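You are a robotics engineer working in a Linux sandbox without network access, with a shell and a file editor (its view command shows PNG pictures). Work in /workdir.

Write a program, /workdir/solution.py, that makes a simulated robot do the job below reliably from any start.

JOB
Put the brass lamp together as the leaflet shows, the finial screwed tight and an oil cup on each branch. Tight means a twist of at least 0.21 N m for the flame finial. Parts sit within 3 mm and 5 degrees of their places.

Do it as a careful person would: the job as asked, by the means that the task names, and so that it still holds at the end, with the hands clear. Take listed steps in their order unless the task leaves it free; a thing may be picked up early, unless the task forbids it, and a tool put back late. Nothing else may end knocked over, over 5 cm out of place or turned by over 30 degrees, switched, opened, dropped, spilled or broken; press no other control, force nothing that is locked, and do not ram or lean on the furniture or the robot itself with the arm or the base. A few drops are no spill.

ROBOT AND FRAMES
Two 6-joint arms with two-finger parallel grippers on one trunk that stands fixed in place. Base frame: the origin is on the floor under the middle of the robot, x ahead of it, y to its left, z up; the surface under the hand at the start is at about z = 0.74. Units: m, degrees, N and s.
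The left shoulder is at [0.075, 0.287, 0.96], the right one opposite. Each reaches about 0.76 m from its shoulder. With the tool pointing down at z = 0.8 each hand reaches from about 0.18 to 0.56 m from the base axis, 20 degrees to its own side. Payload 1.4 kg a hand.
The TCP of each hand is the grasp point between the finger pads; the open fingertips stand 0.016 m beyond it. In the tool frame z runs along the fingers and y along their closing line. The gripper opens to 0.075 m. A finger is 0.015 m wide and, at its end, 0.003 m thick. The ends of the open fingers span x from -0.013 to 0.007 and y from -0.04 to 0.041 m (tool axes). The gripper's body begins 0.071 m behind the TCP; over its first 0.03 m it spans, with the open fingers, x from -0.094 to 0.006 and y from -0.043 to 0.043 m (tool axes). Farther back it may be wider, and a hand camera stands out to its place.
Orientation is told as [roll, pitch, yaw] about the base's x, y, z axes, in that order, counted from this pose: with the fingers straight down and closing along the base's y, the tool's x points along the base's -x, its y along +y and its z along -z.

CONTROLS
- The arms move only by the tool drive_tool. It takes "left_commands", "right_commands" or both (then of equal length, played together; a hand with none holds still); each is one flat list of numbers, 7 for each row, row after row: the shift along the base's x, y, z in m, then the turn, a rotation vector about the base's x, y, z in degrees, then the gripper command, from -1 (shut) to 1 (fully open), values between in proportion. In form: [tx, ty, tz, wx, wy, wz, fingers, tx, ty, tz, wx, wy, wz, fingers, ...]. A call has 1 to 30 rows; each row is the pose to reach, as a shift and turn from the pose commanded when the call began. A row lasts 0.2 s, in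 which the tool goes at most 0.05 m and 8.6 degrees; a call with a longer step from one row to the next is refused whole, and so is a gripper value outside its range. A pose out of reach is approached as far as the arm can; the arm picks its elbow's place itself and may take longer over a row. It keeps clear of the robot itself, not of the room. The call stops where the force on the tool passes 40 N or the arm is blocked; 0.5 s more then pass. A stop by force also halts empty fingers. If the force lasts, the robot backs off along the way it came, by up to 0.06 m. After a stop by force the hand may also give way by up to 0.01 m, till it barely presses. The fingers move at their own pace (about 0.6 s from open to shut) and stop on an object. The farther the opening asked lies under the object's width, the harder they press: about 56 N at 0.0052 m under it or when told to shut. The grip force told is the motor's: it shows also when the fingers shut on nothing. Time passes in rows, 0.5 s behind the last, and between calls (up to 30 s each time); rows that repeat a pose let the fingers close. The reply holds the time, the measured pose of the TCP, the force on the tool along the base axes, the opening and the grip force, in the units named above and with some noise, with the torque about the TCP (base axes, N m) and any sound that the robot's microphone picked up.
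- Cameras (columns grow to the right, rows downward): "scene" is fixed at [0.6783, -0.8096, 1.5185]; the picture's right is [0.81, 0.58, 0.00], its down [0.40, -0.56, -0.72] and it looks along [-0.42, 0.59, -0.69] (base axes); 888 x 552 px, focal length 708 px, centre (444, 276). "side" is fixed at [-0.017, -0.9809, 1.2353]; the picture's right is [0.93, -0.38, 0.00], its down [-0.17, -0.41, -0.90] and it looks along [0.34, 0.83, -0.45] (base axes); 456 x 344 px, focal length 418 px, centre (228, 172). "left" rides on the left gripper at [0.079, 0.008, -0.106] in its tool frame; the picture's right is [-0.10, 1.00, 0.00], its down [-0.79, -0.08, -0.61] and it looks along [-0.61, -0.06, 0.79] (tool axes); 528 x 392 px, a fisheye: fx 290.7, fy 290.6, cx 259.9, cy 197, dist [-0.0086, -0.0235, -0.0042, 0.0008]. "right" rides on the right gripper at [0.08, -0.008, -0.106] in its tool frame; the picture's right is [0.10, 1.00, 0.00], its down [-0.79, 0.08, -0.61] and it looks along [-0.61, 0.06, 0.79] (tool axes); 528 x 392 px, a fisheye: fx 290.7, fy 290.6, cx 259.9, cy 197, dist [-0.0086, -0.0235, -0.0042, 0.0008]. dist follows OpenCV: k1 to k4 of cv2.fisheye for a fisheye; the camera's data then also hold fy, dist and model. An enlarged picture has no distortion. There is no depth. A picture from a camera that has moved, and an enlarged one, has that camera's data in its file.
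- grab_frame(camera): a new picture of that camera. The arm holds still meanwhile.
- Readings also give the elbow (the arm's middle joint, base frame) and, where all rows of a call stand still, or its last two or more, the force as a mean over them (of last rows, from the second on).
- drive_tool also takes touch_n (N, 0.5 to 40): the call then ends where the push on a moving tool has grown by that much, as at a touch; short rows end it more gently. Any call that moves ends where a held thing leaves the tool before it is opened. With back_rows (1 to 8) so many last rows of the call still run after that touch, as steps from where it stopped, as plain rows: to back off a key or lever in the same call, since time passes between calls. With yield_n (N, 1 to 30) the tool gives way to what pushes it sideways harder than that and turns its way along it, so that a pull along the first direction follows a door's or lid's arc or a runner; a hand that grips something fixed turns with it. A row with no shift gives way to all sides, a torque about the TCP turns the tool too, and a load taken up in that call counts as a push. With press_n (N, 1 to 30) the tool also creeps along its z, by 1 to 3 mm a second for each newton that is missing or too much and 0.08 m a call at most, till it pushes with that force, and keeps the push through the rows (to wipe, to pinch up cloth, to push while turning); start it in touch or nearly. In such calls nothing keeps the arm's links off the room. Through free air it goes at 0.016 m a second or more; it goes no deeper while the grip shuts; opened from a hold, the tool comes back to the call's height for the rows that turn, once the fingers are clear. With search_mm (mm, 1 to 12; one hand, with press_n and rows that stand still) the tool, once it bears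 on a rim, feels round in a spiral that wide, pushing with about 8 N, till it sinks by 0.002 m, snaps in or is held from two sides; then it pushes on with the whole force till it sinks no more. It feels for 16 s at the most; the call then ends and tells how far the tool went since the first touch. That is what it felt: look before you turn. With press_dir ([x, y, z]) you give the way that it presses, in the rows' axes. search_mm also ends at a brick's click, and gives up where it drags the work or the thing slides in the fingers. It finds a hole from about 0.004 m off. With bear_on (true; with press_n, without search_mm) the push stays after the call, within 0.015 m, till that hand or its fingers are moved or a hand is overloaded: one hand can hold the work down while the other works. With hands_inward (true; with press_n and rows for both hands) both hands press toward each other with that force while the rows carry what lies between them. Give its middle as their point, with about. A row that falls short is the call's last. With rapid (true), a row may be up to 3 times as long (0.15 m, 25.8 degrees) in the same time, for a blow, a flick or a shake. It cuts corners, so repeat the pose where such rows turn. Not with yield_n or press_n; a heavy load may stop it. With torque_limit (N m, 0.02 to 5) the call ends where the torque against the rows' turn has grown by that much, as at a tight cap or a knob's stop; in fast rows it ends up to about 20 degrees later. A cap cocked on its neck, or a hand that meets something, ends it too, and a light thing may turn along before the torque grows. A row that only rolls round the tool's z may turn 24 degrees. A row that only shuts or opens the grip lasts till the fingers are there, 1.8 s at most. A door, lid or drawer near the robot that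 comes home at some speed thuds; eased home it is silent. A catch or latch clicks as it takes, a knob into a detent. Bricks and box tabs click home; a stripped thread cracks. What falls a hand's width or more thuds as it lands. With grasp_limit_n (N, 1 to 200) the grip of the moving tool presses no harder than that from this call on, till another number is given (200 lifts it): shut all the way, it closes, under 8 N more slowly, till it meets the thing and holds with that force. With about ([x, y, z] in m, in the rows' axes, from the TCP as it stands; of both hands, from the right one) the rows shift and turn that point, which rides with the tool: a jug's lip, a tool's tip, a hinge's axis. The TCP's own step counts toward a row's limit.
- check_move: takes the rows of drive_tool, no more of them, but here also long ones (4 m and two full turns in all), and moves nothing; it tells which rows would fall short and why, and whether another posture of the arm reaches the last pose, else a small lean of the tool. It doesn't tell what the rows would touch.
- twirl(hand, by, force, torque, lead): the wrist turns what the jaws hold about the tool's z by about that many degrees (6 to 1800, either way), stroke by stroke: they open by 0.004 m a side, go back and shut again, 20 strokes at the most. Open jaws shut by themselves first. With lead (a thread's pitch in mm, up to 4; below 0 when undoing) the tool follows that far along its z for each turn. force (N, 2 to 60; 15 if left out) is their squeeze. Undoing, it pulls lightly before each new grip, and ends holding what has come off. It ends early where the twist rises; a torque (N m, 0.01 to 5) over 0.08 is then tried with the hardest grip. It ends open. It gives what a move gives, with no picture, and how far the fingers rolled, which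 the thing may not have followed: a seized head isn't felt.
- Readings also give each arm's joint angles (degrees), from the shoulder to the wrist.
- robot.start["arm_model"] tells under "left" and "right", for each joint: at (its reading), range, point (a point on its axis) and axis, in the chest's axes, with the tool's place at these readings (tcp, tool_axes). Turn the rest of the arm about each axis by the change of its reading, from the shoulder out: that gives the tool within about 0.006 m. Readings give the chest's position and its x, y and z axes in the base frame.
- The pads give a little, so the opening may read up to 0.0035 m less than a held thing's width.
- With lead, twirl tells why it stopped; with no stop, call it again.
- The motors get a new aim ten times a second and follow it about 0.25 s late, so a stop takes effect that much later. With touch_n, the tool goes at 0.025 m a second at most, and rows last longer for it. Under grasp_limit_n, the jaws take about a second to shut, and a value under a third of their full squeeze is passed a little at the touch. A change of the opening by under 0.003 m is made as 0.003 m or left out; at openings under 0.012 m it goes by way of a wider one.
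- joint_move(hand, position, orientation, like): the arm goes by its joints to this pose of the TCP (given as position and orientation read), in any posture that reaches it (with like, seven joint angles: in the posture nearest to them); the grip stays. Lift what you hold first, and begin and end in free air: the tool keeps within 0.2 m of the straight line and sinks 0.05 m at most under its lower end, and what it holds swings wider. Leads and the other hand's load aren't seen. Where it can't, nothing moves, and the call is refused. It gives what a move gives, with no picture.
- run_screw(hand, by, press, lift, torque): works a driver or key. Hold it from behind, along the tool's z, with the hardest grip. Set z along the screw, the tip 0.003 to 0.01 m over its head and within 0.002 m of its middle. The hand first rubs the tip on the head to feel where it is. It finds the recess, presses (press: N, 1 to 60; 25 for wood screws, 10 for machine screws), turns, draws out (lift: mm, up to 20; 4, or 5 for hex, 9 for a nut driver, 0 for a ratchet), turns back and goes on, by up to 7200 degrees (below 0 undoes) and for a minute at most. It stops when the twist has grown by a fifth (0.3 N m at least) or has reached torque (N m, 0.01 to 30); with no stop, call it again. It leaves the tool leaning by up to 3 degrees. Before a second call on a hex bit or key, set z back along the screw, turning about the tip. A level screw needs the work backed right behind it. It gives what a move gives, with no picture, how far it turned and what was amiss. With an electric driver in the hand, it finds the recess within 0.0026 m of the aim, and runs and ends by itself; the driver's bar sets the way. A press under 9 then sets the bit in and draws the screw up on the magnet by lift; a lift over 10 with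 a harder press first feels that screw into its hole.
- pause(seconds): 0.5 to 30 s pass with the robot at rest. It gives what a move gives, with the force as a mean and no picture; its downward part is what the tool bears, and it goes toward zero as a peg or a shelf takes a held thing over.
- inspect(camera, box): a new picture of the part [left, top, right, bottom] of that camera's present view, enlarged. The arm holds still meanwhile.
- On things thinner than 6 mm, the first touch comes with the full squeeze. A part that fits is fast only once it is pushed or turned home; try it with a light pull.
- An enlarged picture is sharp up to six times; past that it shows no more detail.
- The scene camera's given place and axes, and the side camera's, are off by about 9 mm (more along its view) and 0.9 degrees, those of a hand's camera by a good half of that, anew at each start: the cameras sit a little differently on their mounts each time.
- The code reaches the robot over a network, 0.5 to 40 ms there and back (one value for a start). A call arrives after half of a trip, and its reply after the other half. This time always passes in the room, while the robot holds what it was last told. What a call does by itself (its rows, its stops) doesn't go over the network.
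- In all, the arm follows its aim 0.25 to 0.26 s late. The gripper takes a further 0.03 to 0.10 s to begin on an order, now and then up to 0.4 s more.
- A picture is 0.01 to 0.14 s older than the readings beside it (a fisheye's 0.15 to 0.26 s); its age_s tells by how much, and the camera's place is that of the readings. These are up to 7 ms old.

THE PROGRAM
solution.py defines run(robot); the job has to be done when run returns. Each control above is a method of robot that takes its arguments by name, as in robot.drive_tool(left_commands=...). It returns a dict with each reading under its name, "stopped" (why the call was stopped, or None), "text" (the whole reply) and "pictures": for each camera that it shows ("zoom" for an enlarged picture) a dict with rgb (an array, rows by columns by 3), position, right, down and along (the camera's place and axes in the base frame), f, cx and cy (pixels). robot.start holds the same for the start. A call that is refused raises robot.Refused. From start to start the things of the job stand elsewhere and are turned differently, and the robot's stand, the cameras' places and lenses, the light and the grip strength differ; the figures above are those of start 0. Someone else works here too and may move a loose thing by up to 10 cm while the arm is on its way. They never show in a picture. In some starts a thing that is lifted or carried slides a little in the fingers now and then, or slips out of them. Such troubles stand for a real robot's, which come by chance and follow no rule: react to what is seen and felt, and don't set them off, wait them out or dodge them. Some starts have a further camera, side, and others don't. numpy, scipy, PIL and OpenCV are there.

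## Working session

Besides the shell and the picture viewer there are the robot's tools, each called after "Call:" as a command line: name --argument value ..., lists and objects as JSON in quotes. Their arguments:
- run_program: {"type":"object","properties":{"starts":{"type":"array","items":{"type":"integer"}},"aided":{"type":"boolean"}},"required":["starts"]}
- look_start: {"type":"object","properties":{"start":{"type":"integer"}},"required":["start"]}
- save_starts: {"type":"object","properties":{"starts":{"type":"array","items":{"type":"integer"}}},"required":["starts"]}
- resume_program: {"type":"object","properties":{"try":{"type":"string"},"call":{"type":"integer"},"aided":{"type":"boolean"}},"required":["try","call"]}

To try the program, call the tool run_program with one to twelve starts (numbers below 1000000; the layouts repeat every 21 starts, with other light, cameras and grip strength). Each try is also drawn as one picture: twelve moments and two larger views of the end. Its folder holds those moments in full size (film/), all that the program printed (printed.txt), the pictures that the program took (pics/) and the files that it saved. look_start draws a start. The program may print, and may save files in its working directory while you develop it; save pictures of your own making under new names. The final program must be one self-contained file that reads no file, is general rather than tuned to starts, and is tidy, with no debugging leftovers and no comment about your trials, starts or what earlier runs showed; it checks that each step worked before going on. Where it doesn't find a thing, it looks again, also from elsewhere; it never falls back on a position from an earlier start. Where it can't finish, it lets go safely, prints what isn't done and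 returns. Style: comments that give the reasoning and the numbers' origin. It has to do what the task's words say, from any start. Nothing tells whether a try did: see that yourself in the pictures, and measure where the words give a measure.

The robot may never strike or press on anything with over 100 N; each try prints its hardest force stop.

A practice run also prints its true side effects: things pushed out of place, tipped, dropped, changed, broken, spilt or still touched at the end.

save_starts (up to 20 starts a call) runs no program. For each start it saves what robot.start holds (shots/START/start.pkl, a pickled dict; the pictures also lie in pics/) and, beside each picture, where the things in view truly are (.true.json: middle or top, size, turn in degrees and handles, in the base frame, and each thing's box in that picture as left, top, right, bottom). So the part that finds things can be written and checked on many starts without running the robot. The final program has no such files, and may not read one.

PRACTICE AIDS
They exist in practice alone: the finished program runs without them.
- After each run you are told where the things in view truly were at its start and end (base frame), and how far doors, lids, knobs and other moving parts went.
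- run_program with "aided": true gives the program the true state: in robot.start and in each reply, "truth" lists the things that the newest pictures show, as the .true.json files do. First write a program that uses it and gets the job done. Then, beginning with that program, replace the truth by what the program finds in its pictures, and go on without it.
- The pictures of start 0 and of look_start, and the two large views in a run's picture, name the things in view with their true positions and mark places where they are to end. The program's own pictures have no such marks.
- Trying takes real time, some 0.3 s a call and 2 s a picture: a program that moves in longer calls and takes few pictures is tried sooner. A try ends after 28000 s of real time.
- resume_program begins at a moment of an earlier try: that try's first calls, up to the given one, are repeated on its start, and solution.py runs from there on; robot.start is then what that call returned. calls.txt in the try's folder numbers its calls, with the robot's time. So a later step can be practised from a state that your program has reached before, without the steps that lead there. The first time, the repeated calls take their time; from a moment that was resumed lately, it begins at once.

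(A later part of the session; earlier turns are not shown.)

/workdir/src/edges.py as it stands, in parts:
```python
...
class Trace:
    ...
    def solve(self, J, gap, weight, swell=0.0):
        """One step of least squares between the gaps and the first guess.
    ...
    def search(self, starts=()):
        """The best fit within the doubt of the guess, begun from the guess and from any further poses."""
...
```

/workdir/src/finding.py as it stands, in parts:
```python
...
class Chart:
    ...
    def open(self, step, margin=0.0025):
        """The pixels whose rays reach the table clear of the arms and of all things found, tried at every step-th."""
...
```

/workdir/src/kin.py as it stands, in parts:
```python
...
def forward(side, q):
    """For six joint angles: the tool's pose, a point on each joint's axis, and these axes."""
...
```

```bash
cd /workdir; for s in 63 64 65 66 67 68 69 70 71 72; do echo "== $s"; grep -E "TROUBLE|CRASH|Error|SHORT|SOUND|MISSING|END" runs/027_start$s/log.txt | cut -c1-150 | head -9; done
```

```text
== 63
 234 CRASH Traceback (most recent call last):
 234 END 27.03 268.18 202
== 64
  88 TROUBLE the right arm is held up
 179 TROUBLE the left arm is held up
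 362 TROUBLE the dish is out of reach
 370 TROUBLE the dish is out of reach
 375 TROUBLE the dish is out of reach
 379 TROUBLE the dish is out of reach
 383 TROUBLE the dish is out of reach
 387 TROUBLE the dish is out of reach
 391 TROUBLE the dish is out of reach
== 65
 139 TROUBLE the left arm is held up
 143 TROUBLE in recovery the dish cannot be placed as it is held
 147 TROUBLE in recovery the dish cannot be placed as it is held
 151 TROUBLE in recovery the dish cannot be placed as it is held
 159 TROUBLE a pose is out of the right arm's reach
 163 TROUBLE in recovery the dish cannot be placed as it is held
 166 TROUBLE in recovery the dish cannot be placed as it is held
 169 TROUBLE in recovery the dish cannot be placed as it is held
 176 TROUBLE the dish is not where it was
== 66
  88 TROUBLE the left arm is held up
  94 TROUBLE in recovery the left arm is held up
 160 TROUBLE the left arm is held up
 209 TROUBLE the left arm is held up
 329 TROUBLE the left arm is held up
 439 TROUBLE the left arm is held up
 445 TROUBLE in recovery the left arm is held up
 451 TROUBLE in recovery the left arm is held up
 457 TROUBLE in recovery the left arm is held up
== 67
 353 TROUBLE the left arm is held up
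 357 TROUBLE in recovery the left arm is held up
 361 TROUBLE in recovery the ring cannot be placed as it is held
 365 TROUBLE in recovery the ring cannot be placed as it is held
 373 TROUBLE the ring is not where it was
 377 TROUBLE in recovery the ring cannot be placed as it is held
 381 TROUBLE in recovery the ring cannot be placed as it is held
 385 TROUBLE in recovery the ring cannot be placed as it is held
 432 TROUBLE the left arm is held up
== 68
 239 TROUBLE the right arm was stopped: stopped in row 7 (right hand): the held thing left the tool; the commanded pose is now the measured one
 275 TROUBLE the right arm was stopped: stopped in row 5 (right hand): the force on the tool passed its limit at 40 N (the readings are from after the
 319 TROUBLE the left arm is held up
 325 TROUBLE in recovery the left arm is held up
 329 TROUBLE in recovery the ring cannot be placed as it is held
 333 TROUBLE in recovery the ring cannot be placed as it is held
 339 TROUBLE a pose is out of the right arm's reach
 343 TROUBLE in recovery the ring cannot be placed as it is held
 346 TROUBLE in recovery the ring cannot be placed as it is held
== 69
 132 TROUBLE the left arm is held up
 138 TROUBLE in recovery the left arm is held up
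 144 TROUBLE in recovery the left arm is held up
 265 TROUBLE the left arm is held up
 366 TROUBLE the left arm is held up
 372 TROUBLE in recovery the left arm is held up
 380 TROUBLE in recovery the left arm is held up
 386 TROUBLE in recovery the left arm is held up
 393 TROUBLE a pose is out of the right arm's reach
== 70
 218 TROUBLE no free way for the left arm
 245 TROUBLE the left arm was stopped: stopped in row 9 (left hand): the held thing left the tool; the commanded pose is now the measured one
 369 TROUBLE the right arm is held up
 396 MISSING branch scene [34.8 17.3 74.9]
 420 TROUBLE the left arm is held up
 426 TROUBLE in recovery the left arm is held up
 434 TROUBLE in recovery the left arm is held up
 440 TROUBLE in recovery the left arm is held up
 448 TROUBLE a pose is out of the right arm's reach
== 71
 285 TROUBLE the right arm is held up
 291 TROUBLE in recovery the right arm is held up
 299 TROUBLE in recovery the right arm is held up
 307 TROUBLE in recovery the right arm is held up
 316 TROUBLE a pose is out of the left arm's reach
 324 TROUBLE in recovery the right arm is held up
 328 TROUBLE in recovery the right arm is held up
 332 TROUBLE in recovery the right arm is held up
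 339 TROUBLE the ring is not where it was
== 72
  85 TROUBLE the left arm was stopped: stopped in row 5 (left hand): the held thing left the tool; the commanded pose is now the measured one
 104 SHORT left hand would fall short: row 7 (row 7: the arm would meet the robot's body; short by 0.003 m and 1.0 degrees; no clear posture reaches t
 104 TROUBLE the left arm would fall short
 116 SHORT left hand would fall short: row 1, 2, 3, 4 (row 1: the arm would meet the robot's body; short by 0.017 m and 1.0 degrees; another posture o
 116 TROUBLE the left arm would fall short
 141 SHORT left hand would fall short: row 1, 2, 3, 4 (row 1: the arm would meet the robot's body; short by 0.016 m and 1.0 degrees; another posture o
 141 TROUBLE the left arm would fall short
 195 TROUBLE the right arm was stopped: stopped in row 10 (right hand): the force on the tool passed its limit at 41 N (the readings are from after th
 246 TROUBLE the left arm is held up
```

```bash
cd /workdir; grep -A14 CRASH runs/027_start63/log.txt | cut -c1-200
```

```text
 234 CRASH Traceback (most recent call last):
  File "/workdir/src/exp.py", line 60, in run
    try: f(robot)
         ~^^^^^^^
  File "solution.py", line 7, in run
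    b=setup(robot)
  File "/workdir/src/exp.py", line 37, in setup
    b=Bench(Counted(robot)); get_ready(b); return b
                             ~~~~~~~~~^^^
  File "/workdir/src/finding.py", line 278, in get_ready
    find_all(bench)
    ~~~~~~~~^^^^^^^
  File "/workdir/src/finding.py", line 259, in find_all
    raise Trouble('not found: ' + ', '.join(thing.kind for thing in bench.lost()))
kin.Trouble: not found: bowl
```

```bash
cd /workdir; grep -h astray runs/027_start*/log.txt | cut -c1-170 | awk 'NR%6==0' | head -40; echo; sed -n '/^ *7[0-9] /,/^  9[5-9] /p' runs/027_start66/log.txt | cut -c1-170 | head -50
```

```text
 138 astray left [ 10.3  -7.9  16.9 -46.2 -59.4 -12.9] [ 0.7 -0.2  1.6] [ 19.4   9.7 106.9  18.9  62.3 -21. ]
 157 astray left [ -5.4   4.4 -16.8  47.7  31.7  -4.6] [ 1.2 -0.2 -1.5] [ 54.5  25.7  85.6  25.7 108.9  14.2]
 434 astray left [ -6.4  10.  -18.9  51.8  48.   -1.9] [-0.4  0.3 -3.5] [50.9 22.7 88.  25.1 93.2  1.9]
 450 astray left [ -6.4   9.9 -19.8  60.6  43.5   2.5] [-0.3  0.4 -3. ] [50.9 22.5 85.5 31.9 90.   2.1]
 352 astray left [-15.3  -0.7 -24.4 -12.6  74.6   0.1] [ 1.1 -0.2 -2.8] [ -7.5  47.4  94.8 -11.6  90.7   3.3]
 437 astray left [ -8.7  -4.4 -17.7 -21.3  41.6  -9.4] [ 0.2 -0.1 -3.6] [  3.6  62.3  63.1  38.4 132.3  65. ]
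 587 astray left [ -8.    9.8 -22.4  57.4  38.7   8.3] [ 0.5 -1.3 -3.8] [ 52.8  42.  103.8 -13.5  71.8 -12.2]
 611 astray left [-10.1  14.9 -29.6  69.2  52.5  -6.9] [ 0.3  0.8 -3.5] [ 63.5  56.2  77.2   8.4 121.5  36.9]
 638 astray left [ -4.2  11.8 -21.9  52.4  32.1   0.6] [ 0.2  0.3 -3.6] [ 63.5  55.5  78.5   8.6 119.7  37.4]
 710 astray right [ -7.1  -8.1 -16.  -43.   46.6 -16. ] [-0.7 -0.6 -3.3] [37.2 26.4 78.6 35.8 81.5 -4.6]
 324 astray left [ -8.    2.3 -17.1  24.   59.5  -7.5] [-1.6  0.9 -3.5] [ 24.1  30.5  66.3  49.9  79.7 -19.5]
 143 astray left [-10.6   3.7 -16.9  17.   45.5  -0.7] [ 0.2 -1.  -2.3] [ 16.1  50.7  87.    5.4  66.9 -16. ]
 371 astray left [-11.2   9.  -14.9  38.6  47.3  -4.7] [-0.1  0.5 -3.9] [ 45.6  31.  122.3  -3.4 116.7  35.1]
 400 astray left [-11.    8.4 -14.6  26.3  61.3  12.9] [-0.2  0.9 -2.4] [ 22.2  31.2 125.2 -21.2  70.9 -11.5]
 423 astray left [-10.4   9.4 -14.   28.8  65.   13.3] [-0.2  0.4 -2.9] [ 22.2  31.2 124.7 -20.8  70.9 -11.3]
 501 astray left [ -6.7   8.  -20.   51.   45.1  -4.1] [ 0.3  0.4 -2.1] [45.5 28.4 78.8 25.6 86.8  3.1]
 515 astray left [ -5.5   6.4 -17.   46.8  44.2   0.2] [ 0.  -1.2 -2.9] [45.5 27.9 77.8 33.7 84.5  2.5]
 419 astray left [ -7.8  12.8 -19.6  47.2  42.8  -5.8] [ 1.1 -1.  -4.2] [ 61.3  38.  109.6  -2.  121.3  37.4]
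 439 astray left [-11.1  14.4 -16.3  54.1  39.   12.7] [ 0.5 -0.3 -4.2] [ 44.1  34.5 120.4 -10.1  67.7 -19.2]
 464 astray left [ -8.7  13.1 -14.1  49.4  35.   15. ] [ 1.2  0.7 -3.4] [ 44.7  34.1 119.4 -13.6  67.  -18.3]
 557 astray left [-10.   11.1 -12.2  39.4  32.2   7.3] [ 0.8 -0.7 -3.2] [ 42.7  27.3 128.6  -6.   66.5 -19.5]
 587 astray left [ -9.2  14.2 -14.7  48.1  34.4  13.4] [ 0.8 -0.2 -3.3] [ 45.2  34.3 120.2 -16.   67.1 -18.1]
 746 astray left [ -7.9  11.7 -18.1  43.   39.9  -4.3] [ 0.1 -1.8 -4. ] [ 58.8  34.  117.5  -2.4 116.7  33.5]
 823 astray right [ -9.9  -8.3 -19.3 -56.6  38.2  -4.8] [-0.1  0.4 -3.7] [ 19.3  32.2 109.1  37.7  50.4 -84.5]
 839 astray right [ -6.5 -11.4 -18.8 -61.   30.   -4. ] [ 1.2  0.8 -3. ] [ 19.3  32.8 109.6  41.4  57.5 -85. ]
 298 astray right [ -7.5 -15.2 -18.3 -63.4  45.   -0.1] [ 0.1 -1.4 -2. ] [ 55.   45.5 100.5 -10.7  98.1   4.6]
 327 astray right [ -7.4 -12.2 -16.1 -52.4  36.5   1.1] [-0.4 -0.6 -2. ] [ 55.   45.2 100.4 -10.3  97.7   4.9]
 399 astray left [ -9.4   6.2 -17.5  38.2  52.5  -1.1] [-1.8  0.8 -3.7] [34.6 34.5 65.7 44.6 82.3 -5.4]
 417 astray left [ -8.3   5.4 -16.2  35.6  47.4  -4.4] [-0.1 -0.5 -3.7] [34.6 36.2 60.3 52.1 82.2 -5.5]
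 447 astray left [-13.6   4.4 -14.8  19.3  61.5  -8.4] [ 0.9 -0.5 -4. ] [ 30.4  35.6 110.3   9.5 115.5  40.7]
 578 astray right [ -6.5 -10.5 -19.7 -44.3  36.8   1.5] [ 0.7  1.5 -4.2] [54.2 46.1 89.7  9.1 96.3  5.2]
 250 astray left [ -4.    6.6 -16.6  46.5  35.3  -3.3] [ 0.4 -0.7 -2.9] [ 45.9  22.1  83.5  34.9  58.1 -27.8]
 450 astray left [ -4.8   7.8 -16.8  35.1  40.5  -9.1] [-0.2  0.5 -1.2] [ 58.6  17.2  90.   26.3 106.1  18.3]
 591 astray left [ -6.3   9.6 -21.7  61.3  46.  -11.7] [-0.4 -1.3 -3.5] [ 60.7  16.3  93.9  28.8 105.1  26.7]

  73    fit#43 left dish q 1.00 sur 25 share 1.00 [  1.9 -11.4  -9. ] 
  75       settle [-3.9  1.5 -3.7 12.  13.9 -0.8] [ 0.6 -1.2  1.1  2.2 -0.1 -0.3]
  77       settle [-1.  -0.3 -0.8  1.1  2.8 -2.8] [ 0.6 -1.2  1.1  1.7  0.2 -0. ]
  78    fit#44 left dish q 0.94 sur 2 share 0.98 [1.6 0.2 0.1] 
  80       settle [-0.8 -0.2 -0.2  2.   1.3 -2.1] [ 0.6 -1.   0.9  1.2  0.2 -0. ]
  80 before close [ 0.8  0.2  0.2 -2.  -1.3  2.1]
  81 closed 23.8 24.0
  84    fit#45 left dish q 0.94 sur 0 share 0.90 [ 0.4 -0.5  0. ] 
  84 in hand 23.8 [ 0.5 -0.  -0.2  0.1  0.1  0.1]
  86 astray left [ -4.3   6.2 -16.8  37.9  37.5   2.4] [ 0.4  1.  -1.6] [ 47.3  23.1  84.1  27.8  80.2 -10.2]
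  87 astray left [ -4.3   6.2 -16.8  37.9  37.5   2.4] [ 0.  -0.2 -2.1] [ 47.3  23.1  84.1  27.8  80.2 -10.2]
  88 TROUBLE the left arm is held up
  92 astray left [ -4.4   4.7 -17.3  40.9  33.9   0.5] [ 0.8 -0.3 -2.4] [ 47.4  23.1  82.5  30.2  80.2 -10.2]
  93 astray left [ -4.4   4.7 -17.2  40.9  33.9   0.5] [-0.1 -0.3 -1.8] [ 47.4  23.1  82.5  30.2  80.2 -10.2]
  94 TROUBLE in recovery the left arm is held up
  98 put down dish [51.5 14.5 74. ] 30.0 [0. 0. 1.]
```

```bash
cd /workdir/tools; cat > t11.py <<'E'
import sys,re,glob; sys.path.insert(0,'/workdir/src')
from kin import *
np.set_printoptions(precision=2,suppress=True,linewidth=170)
rows=[]
for f in sorted(glob.glob('/workdir/runs/027*/log.txt')):
    kind=None; last=None
    for l in open(f):
        m=re.search(r'fit#\d+ \w+ (\w+)',l)
        if m: k0=m.group(1)
        if 'in hand' in l: kind=k0
        if 'astray' in l:
            side=l.split()[2]; a=[np.array(x.split(),float) for x in re.findall(r'\[([^\]]*)\]',l)]
            b,F,q=a; b=b/1000
            if last is not None and np.abs(last-q).max()<3: continue
            last=q
            T,P,A=forward(side,q)
            J=np.vstack([np.cross(A,T[:3,3]-P).T,A.T])
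            dq=np.degrees(np.linalg.solve(J,b))
            tau=J[:3].T@[0,0,-1.0]
            rows.append((f[-10:-8],kind,side,dq,tau,F))
for r in rows[:45]: print(*r)
for kind in set(r[1] for r in rows):
    R=[r for r in rows if r[1]==kind and r[5][2]<0]
    if len(R)<3: continue
    dq=np.array([r[3] for r in R]); tau=np.array([r[4] for r in R])
    c=(dq*tau).sum(0)/((tau*tau).sum(0)+1e-9)
    print(kind,len(R),'F',np.mean([r[5][2] for r in R]),c,'res',(dq-c*tau).std(0))
E
python3 t11.py
```

```text
64 None right [ 0.31 -0.2  -0.87 -2.38 -0.35 -0.21] [ 0.    0.6   0.38  0.18 -0.01  0.03] [1.9 0.7 0.8]
64 dish left [ 0.26  1.22  0.59  1.36 -0.49  0.35] [ 0.    0.48  0.36  0.11 -0.07 -0.  ] [-0.2  0.1 -2.2]
65 dish left [ 0.05 -0.44 -0.85 -3.01  1.53 -0.45] [ 0.    0.42  0.38  0.13 -0.05  0.  ] [ 0.2 -0.5  3.2]
66 dish left [ 0.15  0.85  0.96  1.24  0.08 -0.07] [ 0.    0.49  0.39  0.14 -0.01 -0.  ] [ 0.4  1.  -1.6]
66 dish left [-0.23  1.31  0.27  1.67 -0.06  0.1 ] [ 0.    0.49  0.38  0.13  0.03 -0.  ] [ 0.  -0.3 -1.6]
66 dish left [ 0.33  0.97  0.87  1.15  0.4  -0.01] [ 0.    0.49  0.38  0.13  0.03 -0.  ] [ 0.3  1.  -1.2]
66 stout left [0.27 0.79 0.61 4.05 0.27 0.5 ] [ 0.    0.48  0.37  0.12  0.03 -0.  ] [-1.6  3.3 -2.5]
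66 ring left [0.3  0.81 0.99 2.23 0.47 0.11] [ 0.    0.49  0.39  0.14  0.01 -0.  ] [-0.5  1.  -3.5]
66 ring left [ 0.05  1.24  1.28  1.45 -0.31  0.29] [0.   0.48 0.38 0.13 0.   0.  ] [-0.9  0.  -4.1]
66 ring left [ 0.05  1.2   0.85  2.32 -0.21  0.15] [ 0.    0.47  0.37  0.12 -0.    0.  ] [-2.7  3.1 -3.6]
66 ring left [ 0.05  1.08  0.79  2.35 -0.41  0.  ] [ 0.    0.47  0.36  0.11 -0.    0.  ] [-1.1  0.9 -3.5]
67 None left [-0.07 -2.58  4.1  -4.95  0.02 -0.51] [ 0.    0.72  0.45  0.21 -0.03  0.04] [-30.3  11.6  10.8]
67 stout left [0.2  1.61 0.51 2.21 0.25 0.01] [ 0.    0.55  0.35  0.15 -0.    0.  ] [ 1.8  0.6 -3.5]
67 stout left [0.25 2.27 0.34 0.59 1.24 0.13] [0.   0.53 0.3  0.06 0.08 0.  ] [-0.1  0.1 -3.6]
67 stout right [-0.36 -0.17 -0.33 -3.37  1.4  -0.28] [ 0.    0.35  0.23  0.14 -0.03  0.03] [ 1.9 -0.5  2.3]
67 stout left [ 0.62 -0.01 -1.13 -2.53 -1.22  0.5 ] [ 0.    0.57  0.35  0.13  0.06 -0.03] [ 2.  -1.1  0.9]
67 stout left [-0.23  1.81  0.25  1.79 -0.67 -0.33] [ 0.    0.51  0.33  0.14 -0.03  0.  ] [-0.2 -0.9 -3.5]
67 stout left [0.39 0.63 1.18 1.38 1.23 0.36] [0.   0.56 0.34 0.12 0.05 0.  ] [-0.1  1.6 -2. ]
67 ring right [-0.11  0.94  0.86  2.04  0.64  0.29] [ 0.    0.51  0.4   0.15  0.01 -0.  ] [ 0.   0.3 -2.7]
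67 ring right [-0.    0.74  0.91  1.74  0.85  0.47] [ 0.    0.5   0.38  0.13  0.01 -0.  ] [ 0.1  0.1 -2.7]
67 ring right [-0.    0.61  1.06  1.87  0.84  0.49] [ 0.    0.49  0.37  0.12  0.02 -0.  ] [-1.  -1.8 -3.5]
67 ring right [-0.    0.36  1.65  1.18  0.87  0.36] [ 0.    0.47  0.35  0.1   0.02 -0.  ] [ 0.6 -0.6 -3.7]
68 ring left [-0.14  1.16  0.59  1.91  0.13 -0.04] [ 0.    0.49  0.36  0.11 -0.02 -0.  ] [-2.5  0.2 -3.7]
68 ring left [-0.05  1.31  0.5   1.91  0.32  0.24] [ 0.    0.48  0.35  0.1  -0.01 -0.  ] [-1.5  0.9 -3.6]
69 branch left [-0.25  1.43  0.04  0.99 -0.64  0.02] [ 0.    0.55  0.34  0.13 -0.04  0.  ] [ 1.4 -1.1 -2.5]
69 branch left [ 0.01  1.31  0.61  0.93 -0.14  0.18] [ 0.    0.52  0.31  0.11 -0.04  0.01] [ 0.9  0.1 -2.9]
69 stout left [-0.43  1.22  0.47  1.27 -0.46  0.04] [ 0.    0.54  0.4   0.15 -0.03  0.  ] [-0.8 -0.2 -2.2]
69 stout left [0.35 1.38 0.41 1.43 1.29 0.34] [0.   0.41 0.27 0.11 0.05 0.  ] [ 1.1 -2.  -3.4]
69 stout left [-0.06  1.44  0.66  1.34  0.49  0.08] [ 0.    0.39  0.25  0.09  0.04 -0.  ] [-0.4  0.7 -3.3]
69 stout left [-0.17  0.65  0.7   2.64 -0.46 -0.03] [ 0.    0.42  0.28  0.13 -0.03  0.  ] [-0.7  0.9 -2.4]
69 stout left [-0.08  1.43  0.74  1.47 -0.34  0.12] [ 0.    0.39  0.25  0.1  -0.04  0.01] [-0.6  1.  -3.7]
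69 stout left [ 0.38  0.9   0.38  2.47 -0.3  -0.22] [ 0.    0.42  0.29  0.13 -0.03  0.  ] [ 0.2  0.2 -3.2]
69 ring left [0.09 0.85 0.97 2.1  0.1  0.37] [ 0.    0.52  0.4   0.15 -0.01  0.  ] [-0.3 -0.7 -1.3]
69 ring left [ 0.05  1.26  1.17  0.83 -0.23  0.09] [ 0.    0.51  0.38  0.13 -0.01  0.  ] [ 1.  -0.3 -3.3]
69 ring left [ 0.05  1.18  0.33  1.99 -0.47 -0.04] [ 0.    0.49  0.36  0.11 -0.01  0.  ] [ 0.5 -0.9 -2.8]
70 stout right [-0.59  2.13  0.04  1.72 -1.32 -0.76] [ 0.    0.57  0.35  0.13 -0.03  0.  ] [ 0.8  1.6 -3.1]
70 stout left [0.27 1.51 1.05 0.98 1.05 0.02] [0.   0.45 0.28 0.1  0.05 0.  ] [ 1.6  0.4 -3.3]
70 stout left [ 0.01  1.13  1.1   0.85  0.87 -0.06] [ 0.    0.43  0.26  0.08  0.05 -0.  ] [ 0.4 -0.4 -3.2]
70 stout left [-0.14  0.88  1.32  2.07 -0.83 -0.11] [ 0.    0.43  0.28  0.12 -0.04  0.  ] [ 0.9 -0.6 -4.1]
70 stout left [ 0.01  0.97  1.44  1.32 -0.85 -0.17] [ 0.    0.41  0.26  0.1  -0.04  0.  ] [-0.1 -0.6 -3.6]
70 stout left [ 0.42  0.26  0.79  2.69 -0.34 -0.09] [ 0.    0.44  0.29  0.13 -0.04  0.  ] [ 0.6  0.2 -2.6]
70 stout left [-0.3   0.72  1.24  1.37 -1.37 -0.5 ] [ 0.    0.4   0.27  0.12 -0.04  0.  ] [ 0.4  0.2 -4. ]
70 stout left [ 0.    1.07  1.44  1.07 -0.69 -0.09] [ 0.    0.38  0.25  0.1  -0.04  0.01] [ 0.2 -0.3 -3.8]
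70 stout left [ 0.    0.86  1.36  0.61 -0.55 -0.15] [ 0.    0.36  0.24  0.08 -0.05  0.01] [-0.4 -0.6 -3.4]
70 stout left [-0.35 -0.33  2.61  1.46 -0.78 -0.14] [ 0.    0.43  0.28  0.12 -0.04  0.  ] [-0.9  0.9 -2. ]
ring 29 F -3.1551724137931036 [ 0.    2.36  2.54 15.54 31.7  -0.33] res [0.19 0.51 0.37 0.45 0.46 0.22]
stout 27 F -3.0555555555555554 [  0.     2.38   2.69  14.44  18.56 -21.03] res [0.3  0.56 0.61 0.68 0.39 0.25]
dish 6 F -1.8833333333333335 [ 0.    2.31  1.58 13.29  4.28 83.05] res [0.22 0.17 0.26 0.55 0.18 0.15]
```

```bash
cd /workdir; grep -vE "guess|fit#" runs/027_start63/log.txt | cut -c1-150 | head -60; grep -n "guess" runs/027_start63/log.txt | tail -30 | cut -c1-120; ls runs/027_start63/pics | head -50 | tr '\n' ' '
```

```text
  22    blob [ 30.4 -13.   75.2] 13456.1 True
  22 FOUND foot scene ok d [  6.7 -21.5   0.5] yaw -0 up [-0. -0.  1.] true [0. 0. 1.]
  23    blob [48.5  5.6 75.2] 7538.64 True
  23 FOUND dish scene ok d [  4.  -19.1  -0. ] yaw 0 up [ 0. -0.  1.] true [0. 0. 1.]
  24    blob [41.4 22.8 75.2] 7383.06 True
  24 FOUND finial scene ok d [  3.1 -16.8   2.1] yaw 3 up [-0.2  1.  -0.1] true [ 0.   1.  -0.2]
  25    blob [41.5 22.8 75.2] 7385.59 True
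  26    blob [36.9  5.6 75.2] 2990.92 True
  26 FOUND ring scene ok d [  5.6 -20.5   0. ] yaw 1 up [-0. -0.  1.] true [0. 0. 1.]
  27    blob [ 49.5 -17.3  75.2] 1774.44 True
  27 FOUND cup scene ok d [  7.9 -17.4   0. ] yaw 1 up [-0. -0.  1.] true [0. 0. 1.]
  28    blob [ 34.8 -25.   75.2] 1742.15 True
  28 FOUND cup scene ok d [ 12.1 -20.    0. ] yaw 1 up [-0. -0.  1.] true [0. 0. 1.]
  29    blob [ 34.8 -24.9  75.2] 1741.09 True
  29 FOUND branch scene ok d [ 10.  -17.7   0.5] yaw 1 up [-0.4 -0.   0.9] true [-0.4  0.   0.9]
  30    blob [ 59.7 -21.1  75.2] 1641.08 True
  30 FOUND branch scene ok d [  9.5 -15.7   0.7] yaw 1 up [0.1 1.  0. ] true [0.1 1.  0. ]
  31    blob [ 59.7 -21.1  75.2] 1640.88 True
  31 FOUND slim scene ok d [  7.7 -16.2   0. ] yaw 0 up [ 0. -0.  1.] true [0. 0. 1.]
  32    blob [ 59.7 -21.1  75.2] 1640.75 True
  32 FOUND branch scene ok d [  8.2 -15.    0.5] yaw 1 up [0.1 1.  0. ] true [0.1 1.  0. ]
  33    blob [ 55.1 -37.2  75.2] 1529.67 True
  33 FOUND branch scene ok d [ 10.7 -14.2   0.8] yaw 1 up [ 0.1  1.  -0. ] true [0.1 1.  0. ]
  34    blob [25.  20.4 75.2] 1517.87 True
  34 FOUND stout scene ok d [  2.9 -20.3  -0. ] yaw -0 up [0. 0. 1.] true [0. 0. 1.]
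  35    blob [ 24.5 -45.7  75.2] 1218.8 True
  35 FOUND cup scene ok d [ 12.  -18.7   0. ] yaw 1 up [-0. -0.  1.] true [0. 0. 1.]
  36    blob [ 29.9 -58.4  75.2] 1145.01 True
  36 FOUND cup scene ok d [ 15.1 -17.6   0. ] yaw 1 up [-0. -0.  1.] true [0. 0. 1.]
  37    blob [30.6 30.5 75.2] 893.88 True
  37 FOUND bead scene ok d [  2.1 -18.6  -0. ] yaw 0 up [ 0. -0.  1.] true [0. 0. 1.]
  37    blob [61.  -2.1 75.2] 549.01 False
  37    blob [65.  25.5 75.2] 326.49 False
  37    blob [67.6 11.7 75.2] 320.94 False
  37    blob [59.9  8.5 75.2] 292.76 False
  37    blob [ 69.9 -14.8  75.2] 262.75 False
  45 SURVEY left 4
  47    blob [41.9 24.4 75.2] 6784.37 True
  47    blob [65.2 -0.7 75.2] 2305.17 False
  47    blob [63.4 10.4 75.2] 1347.61 False
  47    blob [85.5  8.7 75.2] 758.65 False
  48    blob [38.3  8.9 75.2] 391.16 True
  49    blob [29.2 -4.4 75.2] 288.15 True
  50    blob [50.7 10.7 75.2] 223.59 True
  50    blob [86.8 -6.2 75.2] 185.94 False
  59 SURVEY right 4
  61    blob [41.2 23.8 75.2] 4942.05 True
  61    blob [65.   2.6 75.2] 2295.24 False
  61    blob [62.8 12.8 75.2] 1088.05 False
  61    blob [85.3 24.8 75.2] 640.34 False
  61    blob [87.  10.2 75.2] 152.36 False
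  67 SURVEY scene 4
  69    blob [41.1 24.1 75.2] 7395.74 True
  69    blob [60.6 -1.2 75.2] 545.34 False
  69    blob [64.6 26.5 75.2] 323.38 False
  69    blob [67.2 12.6 75.2] 317.56 False
  69    blob [59.4  9.5 75.2] 296.03 False
  69    blob [ 69.4 -13.9  75.2] 262.77 False
  73 SURVEY scene 4
  75    blob [41.1 24.1 75.2] 7387.34 True
421: 184       guess bowl [0. 0. 1.] 36.0 -0.09 0.61 1.0
422: 184       guess bowl [0. 0. 1.] 48.0 -0.1 0.67 1.0
423: 184       guess bowl [0. 0. 1.] 60.0 -0.13 0.45 1.0
424: 184       guess bowl [0. 0. 1.] 24.0 -0.13 0.5 1.0
425: 184       guess bowl [0. 0. 1.] 12.0 -0.14 0.42 1.0
426: 184       guess bowl [0. 0. 1.] 0.0 -0.14 0.45 1.0
442: 199       guess bowl [0. 0. 1.] 36.0 -0.09 0.62 1.0
443: 199       guess bowl [0. 0. 1.] 48.0 -0.1 0.67 1.0
444: 199       guess bowl [0. 0. 1.] 24.0 -0.13 0.5 1.0
445: 199       guess bowl [0. 0. 1.] 60.0 -0.13 0.45 1.0
446: 199       guess bowl [0. 0. 1.] 12.0 -0.14 0.42 1.0
447: 199       guess bowl [0. 0. 1.] 0.0 -0.14 0.45 1.0
460: 211       guess bowl [0. 0. 1.] 36.0 -0.08 0.52 1.0
461: 211       guess bowl [0. 0. 1.] 48.0 -0.1 0.47 1.0
462: 211       guess bowl [0. 0. 1.] 24.0 -0.13 0.29 1.0
463: 211       guess bowl [0. 0. 1.] 60.0 -0.14 0.33 1.0
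464: 211       guess bowl [0. 0. 1.] 12.0 -0.14 0.39 1.0
465: 211       guess bowl [0. 0. 1.] 0.0 -0.14 0.36 1.0
473: 217       guess bowl [0. 0. 1.] 36.0 -0.09 0.62 1.0
474: 217       guess bowl [0. 0. 1.] 48.0 -0.1 0.68 1.0
475: 217       guess bowl [0. 0. 1.] 60.0 -0.13 0.46 1.0
476: 217       guess bowl [0. 0. 1.] 24.0 -0.13 0.48 1.0
477: 217       guess bowl [0. 0. 1.] 12.0 -0.14 0.43 1.0
478: 217       guess bowl [0. 0. 1.] 0.0 -0.14 0.43 1.0
498: 234       guess bowl [0. 0. 1.] 36.0 -0.08 0.6 1.0
499: 234       guess bowl [0. 0. 1.] 48.0 -0.1 0.66 1.0
500: 234       guess bowl [0. 0. 1.] 60.0 -0.13 0.46 1.0
501: 234       guess bowl [0. 0. 1.] 24.0 -0.13 0.49 1.0
502: 234       guess bowl [0. 0. 1.] 12.0 -0.14 0.42 1.0
503: 234       guess bowl [0. 0. 1.] 0.0 -0.14 0.45 1.0
000_left.json 000_left.png 000_right.json 000_right.png 000_scene.json 000_scene.png 000_side.json 000_side.png 011_left.json 011_left.png 012_zoom.json 012_zoom.png 015_left.json 015_left.png 016_zoom.json 016_zoom.png 018_right.json 018_right.png 019_zoom.json 019_zoom.png 021_right.json 021_right.png 022_zoom.json 022_zoom.png 023_scene.json 023_scene.png 024_zoom.json 024_zoom.png 025_zoom.json 025_zoom.png 026_zoom.json 026_zoom.png 027_zoom.json 027_zoom.png 028_zoom.json 028_zoom.png 029_zoom.json 029_zoom.png 030_zoom.json 030_zoom.png 031_zoom.json 031_zoom.png 032_zoom.json 032_zoom.png 033_zoom.json 033_zoom.png 035_zoom.json 035_zoom.png 036_zoom.json 036_zoom.png 
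```

```bash
cd /workdir; grep -E "guess bowl" runs/027_start63/log.txt | head -30 | cut -c1-100; cat tools/mont.py | head -20; python3 tools/mont.py v/m.png 3 0.6 runs/027_start63/pics/026_zoom.png runs/027_start63/pics/027_zoom.png runs/027_start63/pics/049_zoom.png 2>&1 | tail -1; ls runs/027_start63/pics | sed -n 50,90p | grep png | tr '\n' ' '
```

```text
  24       guess bowl [0. 0. 1.] 36.0 -0.09 0.61 1.0
  24       guess bowl [0. 0. 1.] 48.0 -0.09 0.64 1.0
  24       guess bowl [0. 0. 1.] 24.0 -0.13 0.49 1.0
  24       guess bowl [0. 0. 1.] 60.0 -0.13 0.47 1.0
  24       guess bowl [0. 0. 1.] 12.0 -0.14 0.41 1.0
  24       guess bowl [0. 0. 1.] 0.0 -0.14 0.42 1.0
  25       guess bowl [0. 0. 1.] 36.0 -0.09 0.63 1.0
  25       guess bowl [0. 0. 1.] 48.0 -0.09 0.67 1.0
  25       guess bowl [0. 0. 1.] 24.0 -0.13 0.47 1.0
  25       guess bowl [0. 0. 1.] 60.0 -0.13 0.47 1.0
  25       guess bowl [0. 0. 1.] 12.0 -0.14 0.42 1.0
  25       guess bowl [0. 0. 1.] 0.0 -0.14 0.46 1.0
  47       guess bowl [0. 0. 1.] 36.0 -0.11 0.53 1.0
  47       guess bowl [0. 0. 1.] 48.0 -0.13 0.48 1.0
  47       guess bowl [0. 0. 1.] 24.0 -0.15 0.36 1.0
  47       guess bowl [0. 0. 1.] 0.0 -0.15 0.33 1.0
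  47       guess bowl [0. 0. 1.] 12.0 -0.15 0.35 1.0
  47       guess bowl [0. 0. 1.] 60.0 -0.16 0.37 1.0
  61       guess bowl [0. 0. 1.] 36.0 -0.04 0.61 1.0
  61       guess bowl [0. 0. 1.] 48.0 -0.05 0.63 1.0
  61       guess bowl [0. 0. 1.] 24.0 -0.1 0.42 1.0
  61       guess bowl [0. 0. 1.] 60.0 -0.11 0.41 1.0
  61       guess bowl [0. 0. 1.] 12.0 -0.12 0.41 1.0
  61       guess bowl [0. 0. 1.] 0.0 -0.12 0.37 1.0
  69       guess bowl [0. 0. 1.] 36.0 -0.09 0.6 1.0
  69       guess bowl [0. 0. 1.] 48.0 -0.1 0.59 1.0
  69       guess bowl [0. 0. 1.] 24.0 -0.13 0.48 1.0
  69       guess bowl [0. 0. 1.] 60.0 -0.13 0.47 1.0
  69       guess bowl [0. 0. 1.] 12.0 -0.14 0.4 1.0
  69       guess bowl [0. 0. 1.] 0.0 -0.14 0.45 1.0
import sys, cv2, numpy as np
def mont(files, out, cols=3, scale=1.0, labels=None):
    ims=[cv2.imread(f) if isinstance(f,str) else f for f in files]
    ims=[cv2.resize(i,None,fx=scale,fy=scale,interpolation=cv2.INTER_AREA if scale<1 else cv2.INTER_CUBIC) for i in ims]
    h=max(i.shape[0] for i in ims); w=max(i.shape[1] for i in ims)
    rows=(len(ims)+cols-1)//cols
    M=np.zeros((h*rows,w*cols,3),np.uint8)
    for k,i in enumerate(ims):
        r,c=divmod(k,cols); M[r*h:r*h+i.shape[0],c*w:c*w+i.shape[1]]=i
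        lab=labels[k] if labels else (files[k][-28:] if isinstance(files[k],str) else str(k))
        cv2.putText(M,lab,(c*w+3,r*h+12),0,0.4,(0,0,0),3); cv2.putText(M,lab,(c*w+3,r*h+12),0,0.4,(0,255,255),1)
    cv2.imwrite(out,M)
if __name__=='__main__':
    mont(sys.argv[4:],sys.argv[1],int(sys.argv[2]),float(sys.argv[3]))
036_zoom.png 037_zoom.png 038_zoom.png 039_zoom.png 040_zoom.png 045_zoom.png 046_zoom.png 047_zoom.png 048_zoom.png 049_zoom.png 050_left.png 051_zoom.png 052_zoom.png 053_zoom.png 054_zoom.png 061_zoom.png 062_zoom.png 063_zoom.png 064_zoom.png 065_right.png 066_zoom.png 
```

```bash
cd /workdir; python3 tools/mont.py v/m.png 3 0.7 runs/027_start63/pics/026_zoom.png runs/027_start63/pics/027_zoom.png runs/027_start63/pics/051_zoom.png
```

```text
(no output)
```

View /workdir/v/m.png

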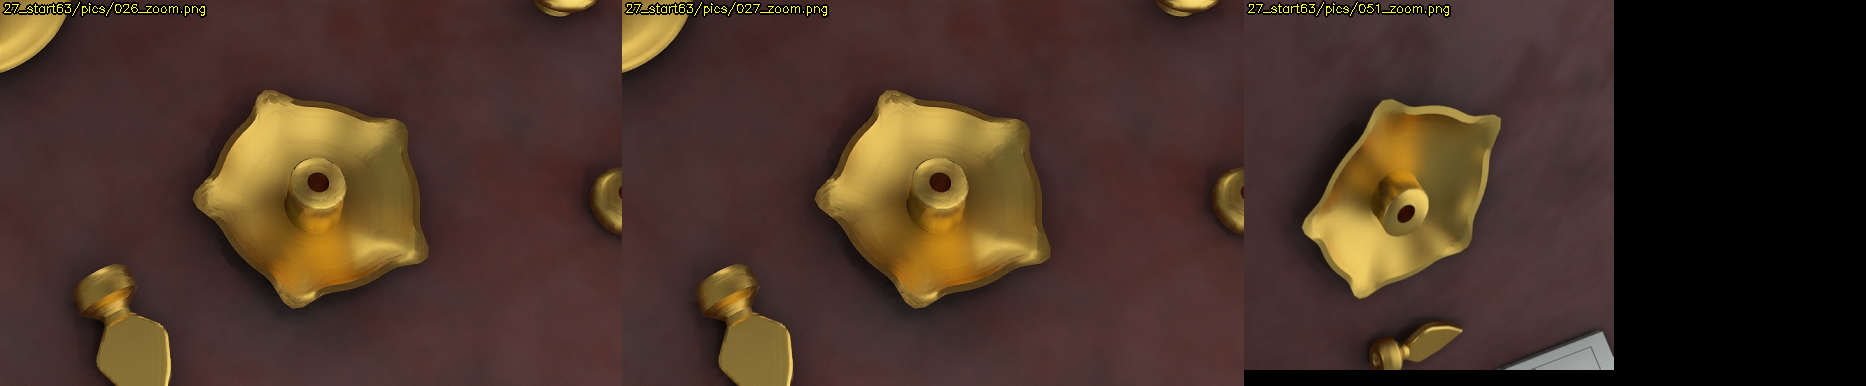

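```bash
cd /workdir; for k in bowl cup dish foot ring stout slim bead branch finial; do echo -n "$k: "; grep -hE "fit#.* $k!" runs/027_start*/log.txt | awk '{print $6}' | sort -n | tr '\n' ' ' | cut -c1-200; echo; done; grep -hE "fit#.* bowl " runs/027_start*/log.txt | awk '{print $3,$6}' | sort -k1,1 -k2,2n | awk '{a[$1]=a[$1]" "$2} END{for(k in a) print k, substr(a[k],1,300)}'; ls tools
```

```text
bowl: 0.67 0.70 0.73 0.73 0.83 0.85 0.87 0.90 0.92 0.94 

cup: 0.77 0.85 0.92 0.93 0.94 0.94 0.95 0.95 0.95 0.95 0.95 0.95 0.95 0.95 0.96 0.96 0.96 0.96 0.96 0.96 0.97 0.97 0.97 0.97 0.97 0.97 0.97 0.97 0.98 0.98 0.98 0.98 0.98 0.98 0.98 0.99 0.99 0.99 0.99 0.99 

dish: 0.84 0.87 0.88 0.99 1.00 1.00 1.00 1.00 1.00 1.00 1.00 

foot: 0.68 0.77 0.78 0.88 0.90 0.90 0.93 0.93 0.95 0.95 

ring: 0.93 0.96 0.98 0.99 0.99 0.99 0.99 0.99 0.99 0.99 0.99 0.99 0.99 0.99 0.99 0.99 1.00 1.00 1.00 1.00 1.00 1.00 1.00 1.00 1.00 1.00 1.00 1.00 1.00 

stout: 0.88 0.89 0.90 0.90 0.94 0.96 0.97 0.97 0.97 0.98 0.99 0.99 

slim: 0.82 0.86 0.95 0.96 0.97 0.97 0.98 0.99 0.99 1.00 1.00 

bead: 0.82 0.90 0.90 0.91 0.92 0.93 0.93 0.95 0.95 0.98 0.98 

branch: 0.74 0.81 0.81 0.84 0.84 0.85 0.85 0.85 0.85 0.86 0.86 0.87 0.87 0.87 0.87 0.87 0.88 0.89 0.89 0.89 0.90 0.90 0.90 0.90 0.90 0.91 0.91 0.91 0.91 0.92 0.92 0.92 0.93 0.94 0.94 0.94 0.94 0.94 0.94 0.94 

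finial: 0.79 0.84 0.88 0.89 0.90 0.90 0.93 0.93 0.95 0.97 0.99 0.99 

left  0.17 0.30 0.31 0.32 0.33 0.33 0.33 0.34 0.34 0.34 0.35 0.35 0.36 0.36 0.36 0.36 0.37 0.37 0.39 0.41 0.52 0.52 0.54 0.55 0.56 0.57 0.57 0.57 0.59 0.60 0.62 0.62 0.63 0.64 0.64 0.65 0.66 0.66 0.67 0.67 0.67 0.68 0.68 0.69 0.70 0.70 0.70 0.71 0.71 0.72 0.72 0.72 0.73 0.74 0.74 0.74 0.74 0.74 0.74 0.75
scene  0.19 0.19 0.27 0.27 0.40 0.41 0.42 0.43 0.43 0.44 0.48 0.48 0.49 0.49 0.51 0.51 0.52 0.53 0.53 0.55 0.62 0.64 0.65 0.66 0.66 0.68 0.68 0.70 0.70 0.70 0.70 0.70 0.71 0.71 0.71 0.71 0.71 0.72 0.72 0.72 0.73 0.73 0.74 0.74 0.74 0.74 0.75 0.75 0.75 0.75 0.75 0.76 0.76 0.76 0.76 0.76 0.76 0.76 0.76 0.76
right  0.30 0.30 0.31 0.33 0.49 0.50 0.51 0.52 0.54 0.57 0.60 0.62 0.63 0.63 0.63 0.63 0.64 0.65 0.65 0.66 0.66 0.67 0.68 0.69 0.69 0.71 0.72 0.73 0.73 0.73 0.74 0.75 0.75 0.75 0.75 0.76 0.76 0.76 0.77 0.78 0.79 0.79 0.79 0.79 0.79 0.80 0.81 0.81 0.81 0.82 0.82 0.82 0.83 0.83 0.83 0.84 0.84 0.84 0.85 0.85
__pycache__
dbg.py
dry.py
dryall.sh
fits.py
g.sh
kin_old.py
mont.py
ov.py
parfit.py
pics.py
rect.py
sim0.py
sol_full.py
sub.py
t1.py
t10.py
t11.py
t2.py
t3.py
t4.py
t5.py
t6.py
t7.py
t8.py
t9.py
```

```bash
cd /workdir; cat tools/parfit.py | head -70; F=""; for s in 64 65 66 67 68 69 70 71 72; do n=$(grep -E "fit#.* bowl!" runs/027_start$s/log.txt | head -1 | sed 's/.*fit#\([0-9]*\).*/\1/'); F="$F runs/027_start$s/fits/$(printf %04d $n).jpg"; done; python3 tools/mont.py v/m.png 5 1.2 $F
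```

```text
from dbg import *
import models, dims
def flat(d): return np.array([v for t in d for v in t],float)
def unflat(d,x):
    it=iter(x); return [tuple(round(float(next(it)),3) for _ in t) for t in d]
def save_dims(D):
    with open('/workdir/src/dims.py','w') as f:
        f.write('DIMS = {\n'+''.join(" %r: %s,\n"%(k,[tuple(round(v,2) for v in t) for t in d]) for k,d in D.items())+'}\n')
def parfit(S,traces,fixed,reaches,sig=1.0,names=None):
    """traces: list of (key, trace, mirror)"""
    D=dict(dims.DIMS); names=names or sorted({k for k,*_ in traces}); x0={k:flat(D[k]) for k in names}; x={k:x0[k].copy() for k in names}
    n0=6*len(S.frames); off={}; n=n0
    for k in names: off[k]=n; n+=len(x[k])
    idx={f:6*i for i,f in enumerate(S.frames)}
    for reach in reaches:
        sh={k:models.build(k,unflat(D[k],x[k])) for k in names}; dP={}
        for k in names:
            dP[k]=np.stack([(models.build(k,unflat(D[k],x[k]+0.01*np.eye(len(x[k]))[j])).pts-sh[k].pts)/0.01 for j in range(len(x[k]))],-1)
        A=np.eye(n)*1e-3; b=np.zeros(n)
        for frame,to,T,W in S.ties:
            if not frame.free: continue
            i=idx[frame]; cols=list(range(i,i+6)); J=W
            if to is not None:
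                T=to.T@T
                if to.free: J=np.hstack([W,-W@lever(T[:3,3]-to.T[:3,3])]); cols+=list(range(idx[to],idx[to]+6))
            A[np.ix_(cols,cols)]+=J.T@J; b[cols]-=J.T@(W@difference(frame.T,T))
        for k in names:
            w=np.full(len(x[k]),1/sig**2); 
            for j in fixed.get(k,[]): w[j]=1e6
            s=slice(off[k],off[k]+len(w)); A[s,s]+=np.diag(w); b[s]-=w*(x[k]-x0[k])
        for k,tr,mir in traces:
            if k in names: tr.shape=tr.thing.what=models.flipped(sh[k]) if mir else sh[k]
            if not tr.draw(): continue
            r=max(reach*tr.scale,3); tr.probe(r); world,g,gap,w=tr.match(0.35*r)
            Js=[];cols=[]
            for f,sg in ((tr.thing.frame,1),(tr.camera.frame,-1)):
                if f.free: Js.append(sg*np.hstack([g,np.cross(world-f.T[:3,3],g)])); cols+=list(range(idx[f],idx[f]+6))
            if k in names:
                a,bb,t=tr.ends; dX=dP[k][a]*(1-t[:,None,None])+dP[k][bb]*t[:,None,None]
                if mir: dX=dX*np.array([1,-1,1])[:,None]
                Js.append(np.einsum('ni,nij->nj',g@tr.thing.T[:3,:3],dX)); cols+=list(range(off[k],off[k]+len(x[k])))
            J=np.hstack(Js); A[np.ix_(cols,cols)]+=J.T@(J*w[:,None]); b[cols]+=J.T@(w*gap)
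        dx=np.linalg.solve(A,b)
        for f in S.frames: f.T=nudged(f.T,dx[idx[f]:idx[f]+6])
        for k in names: x[k]+=dx[off[k]:off[k]+len(x[k])]
    for k in names: D[k]=unflat(D[k],x[k])
    return D
```

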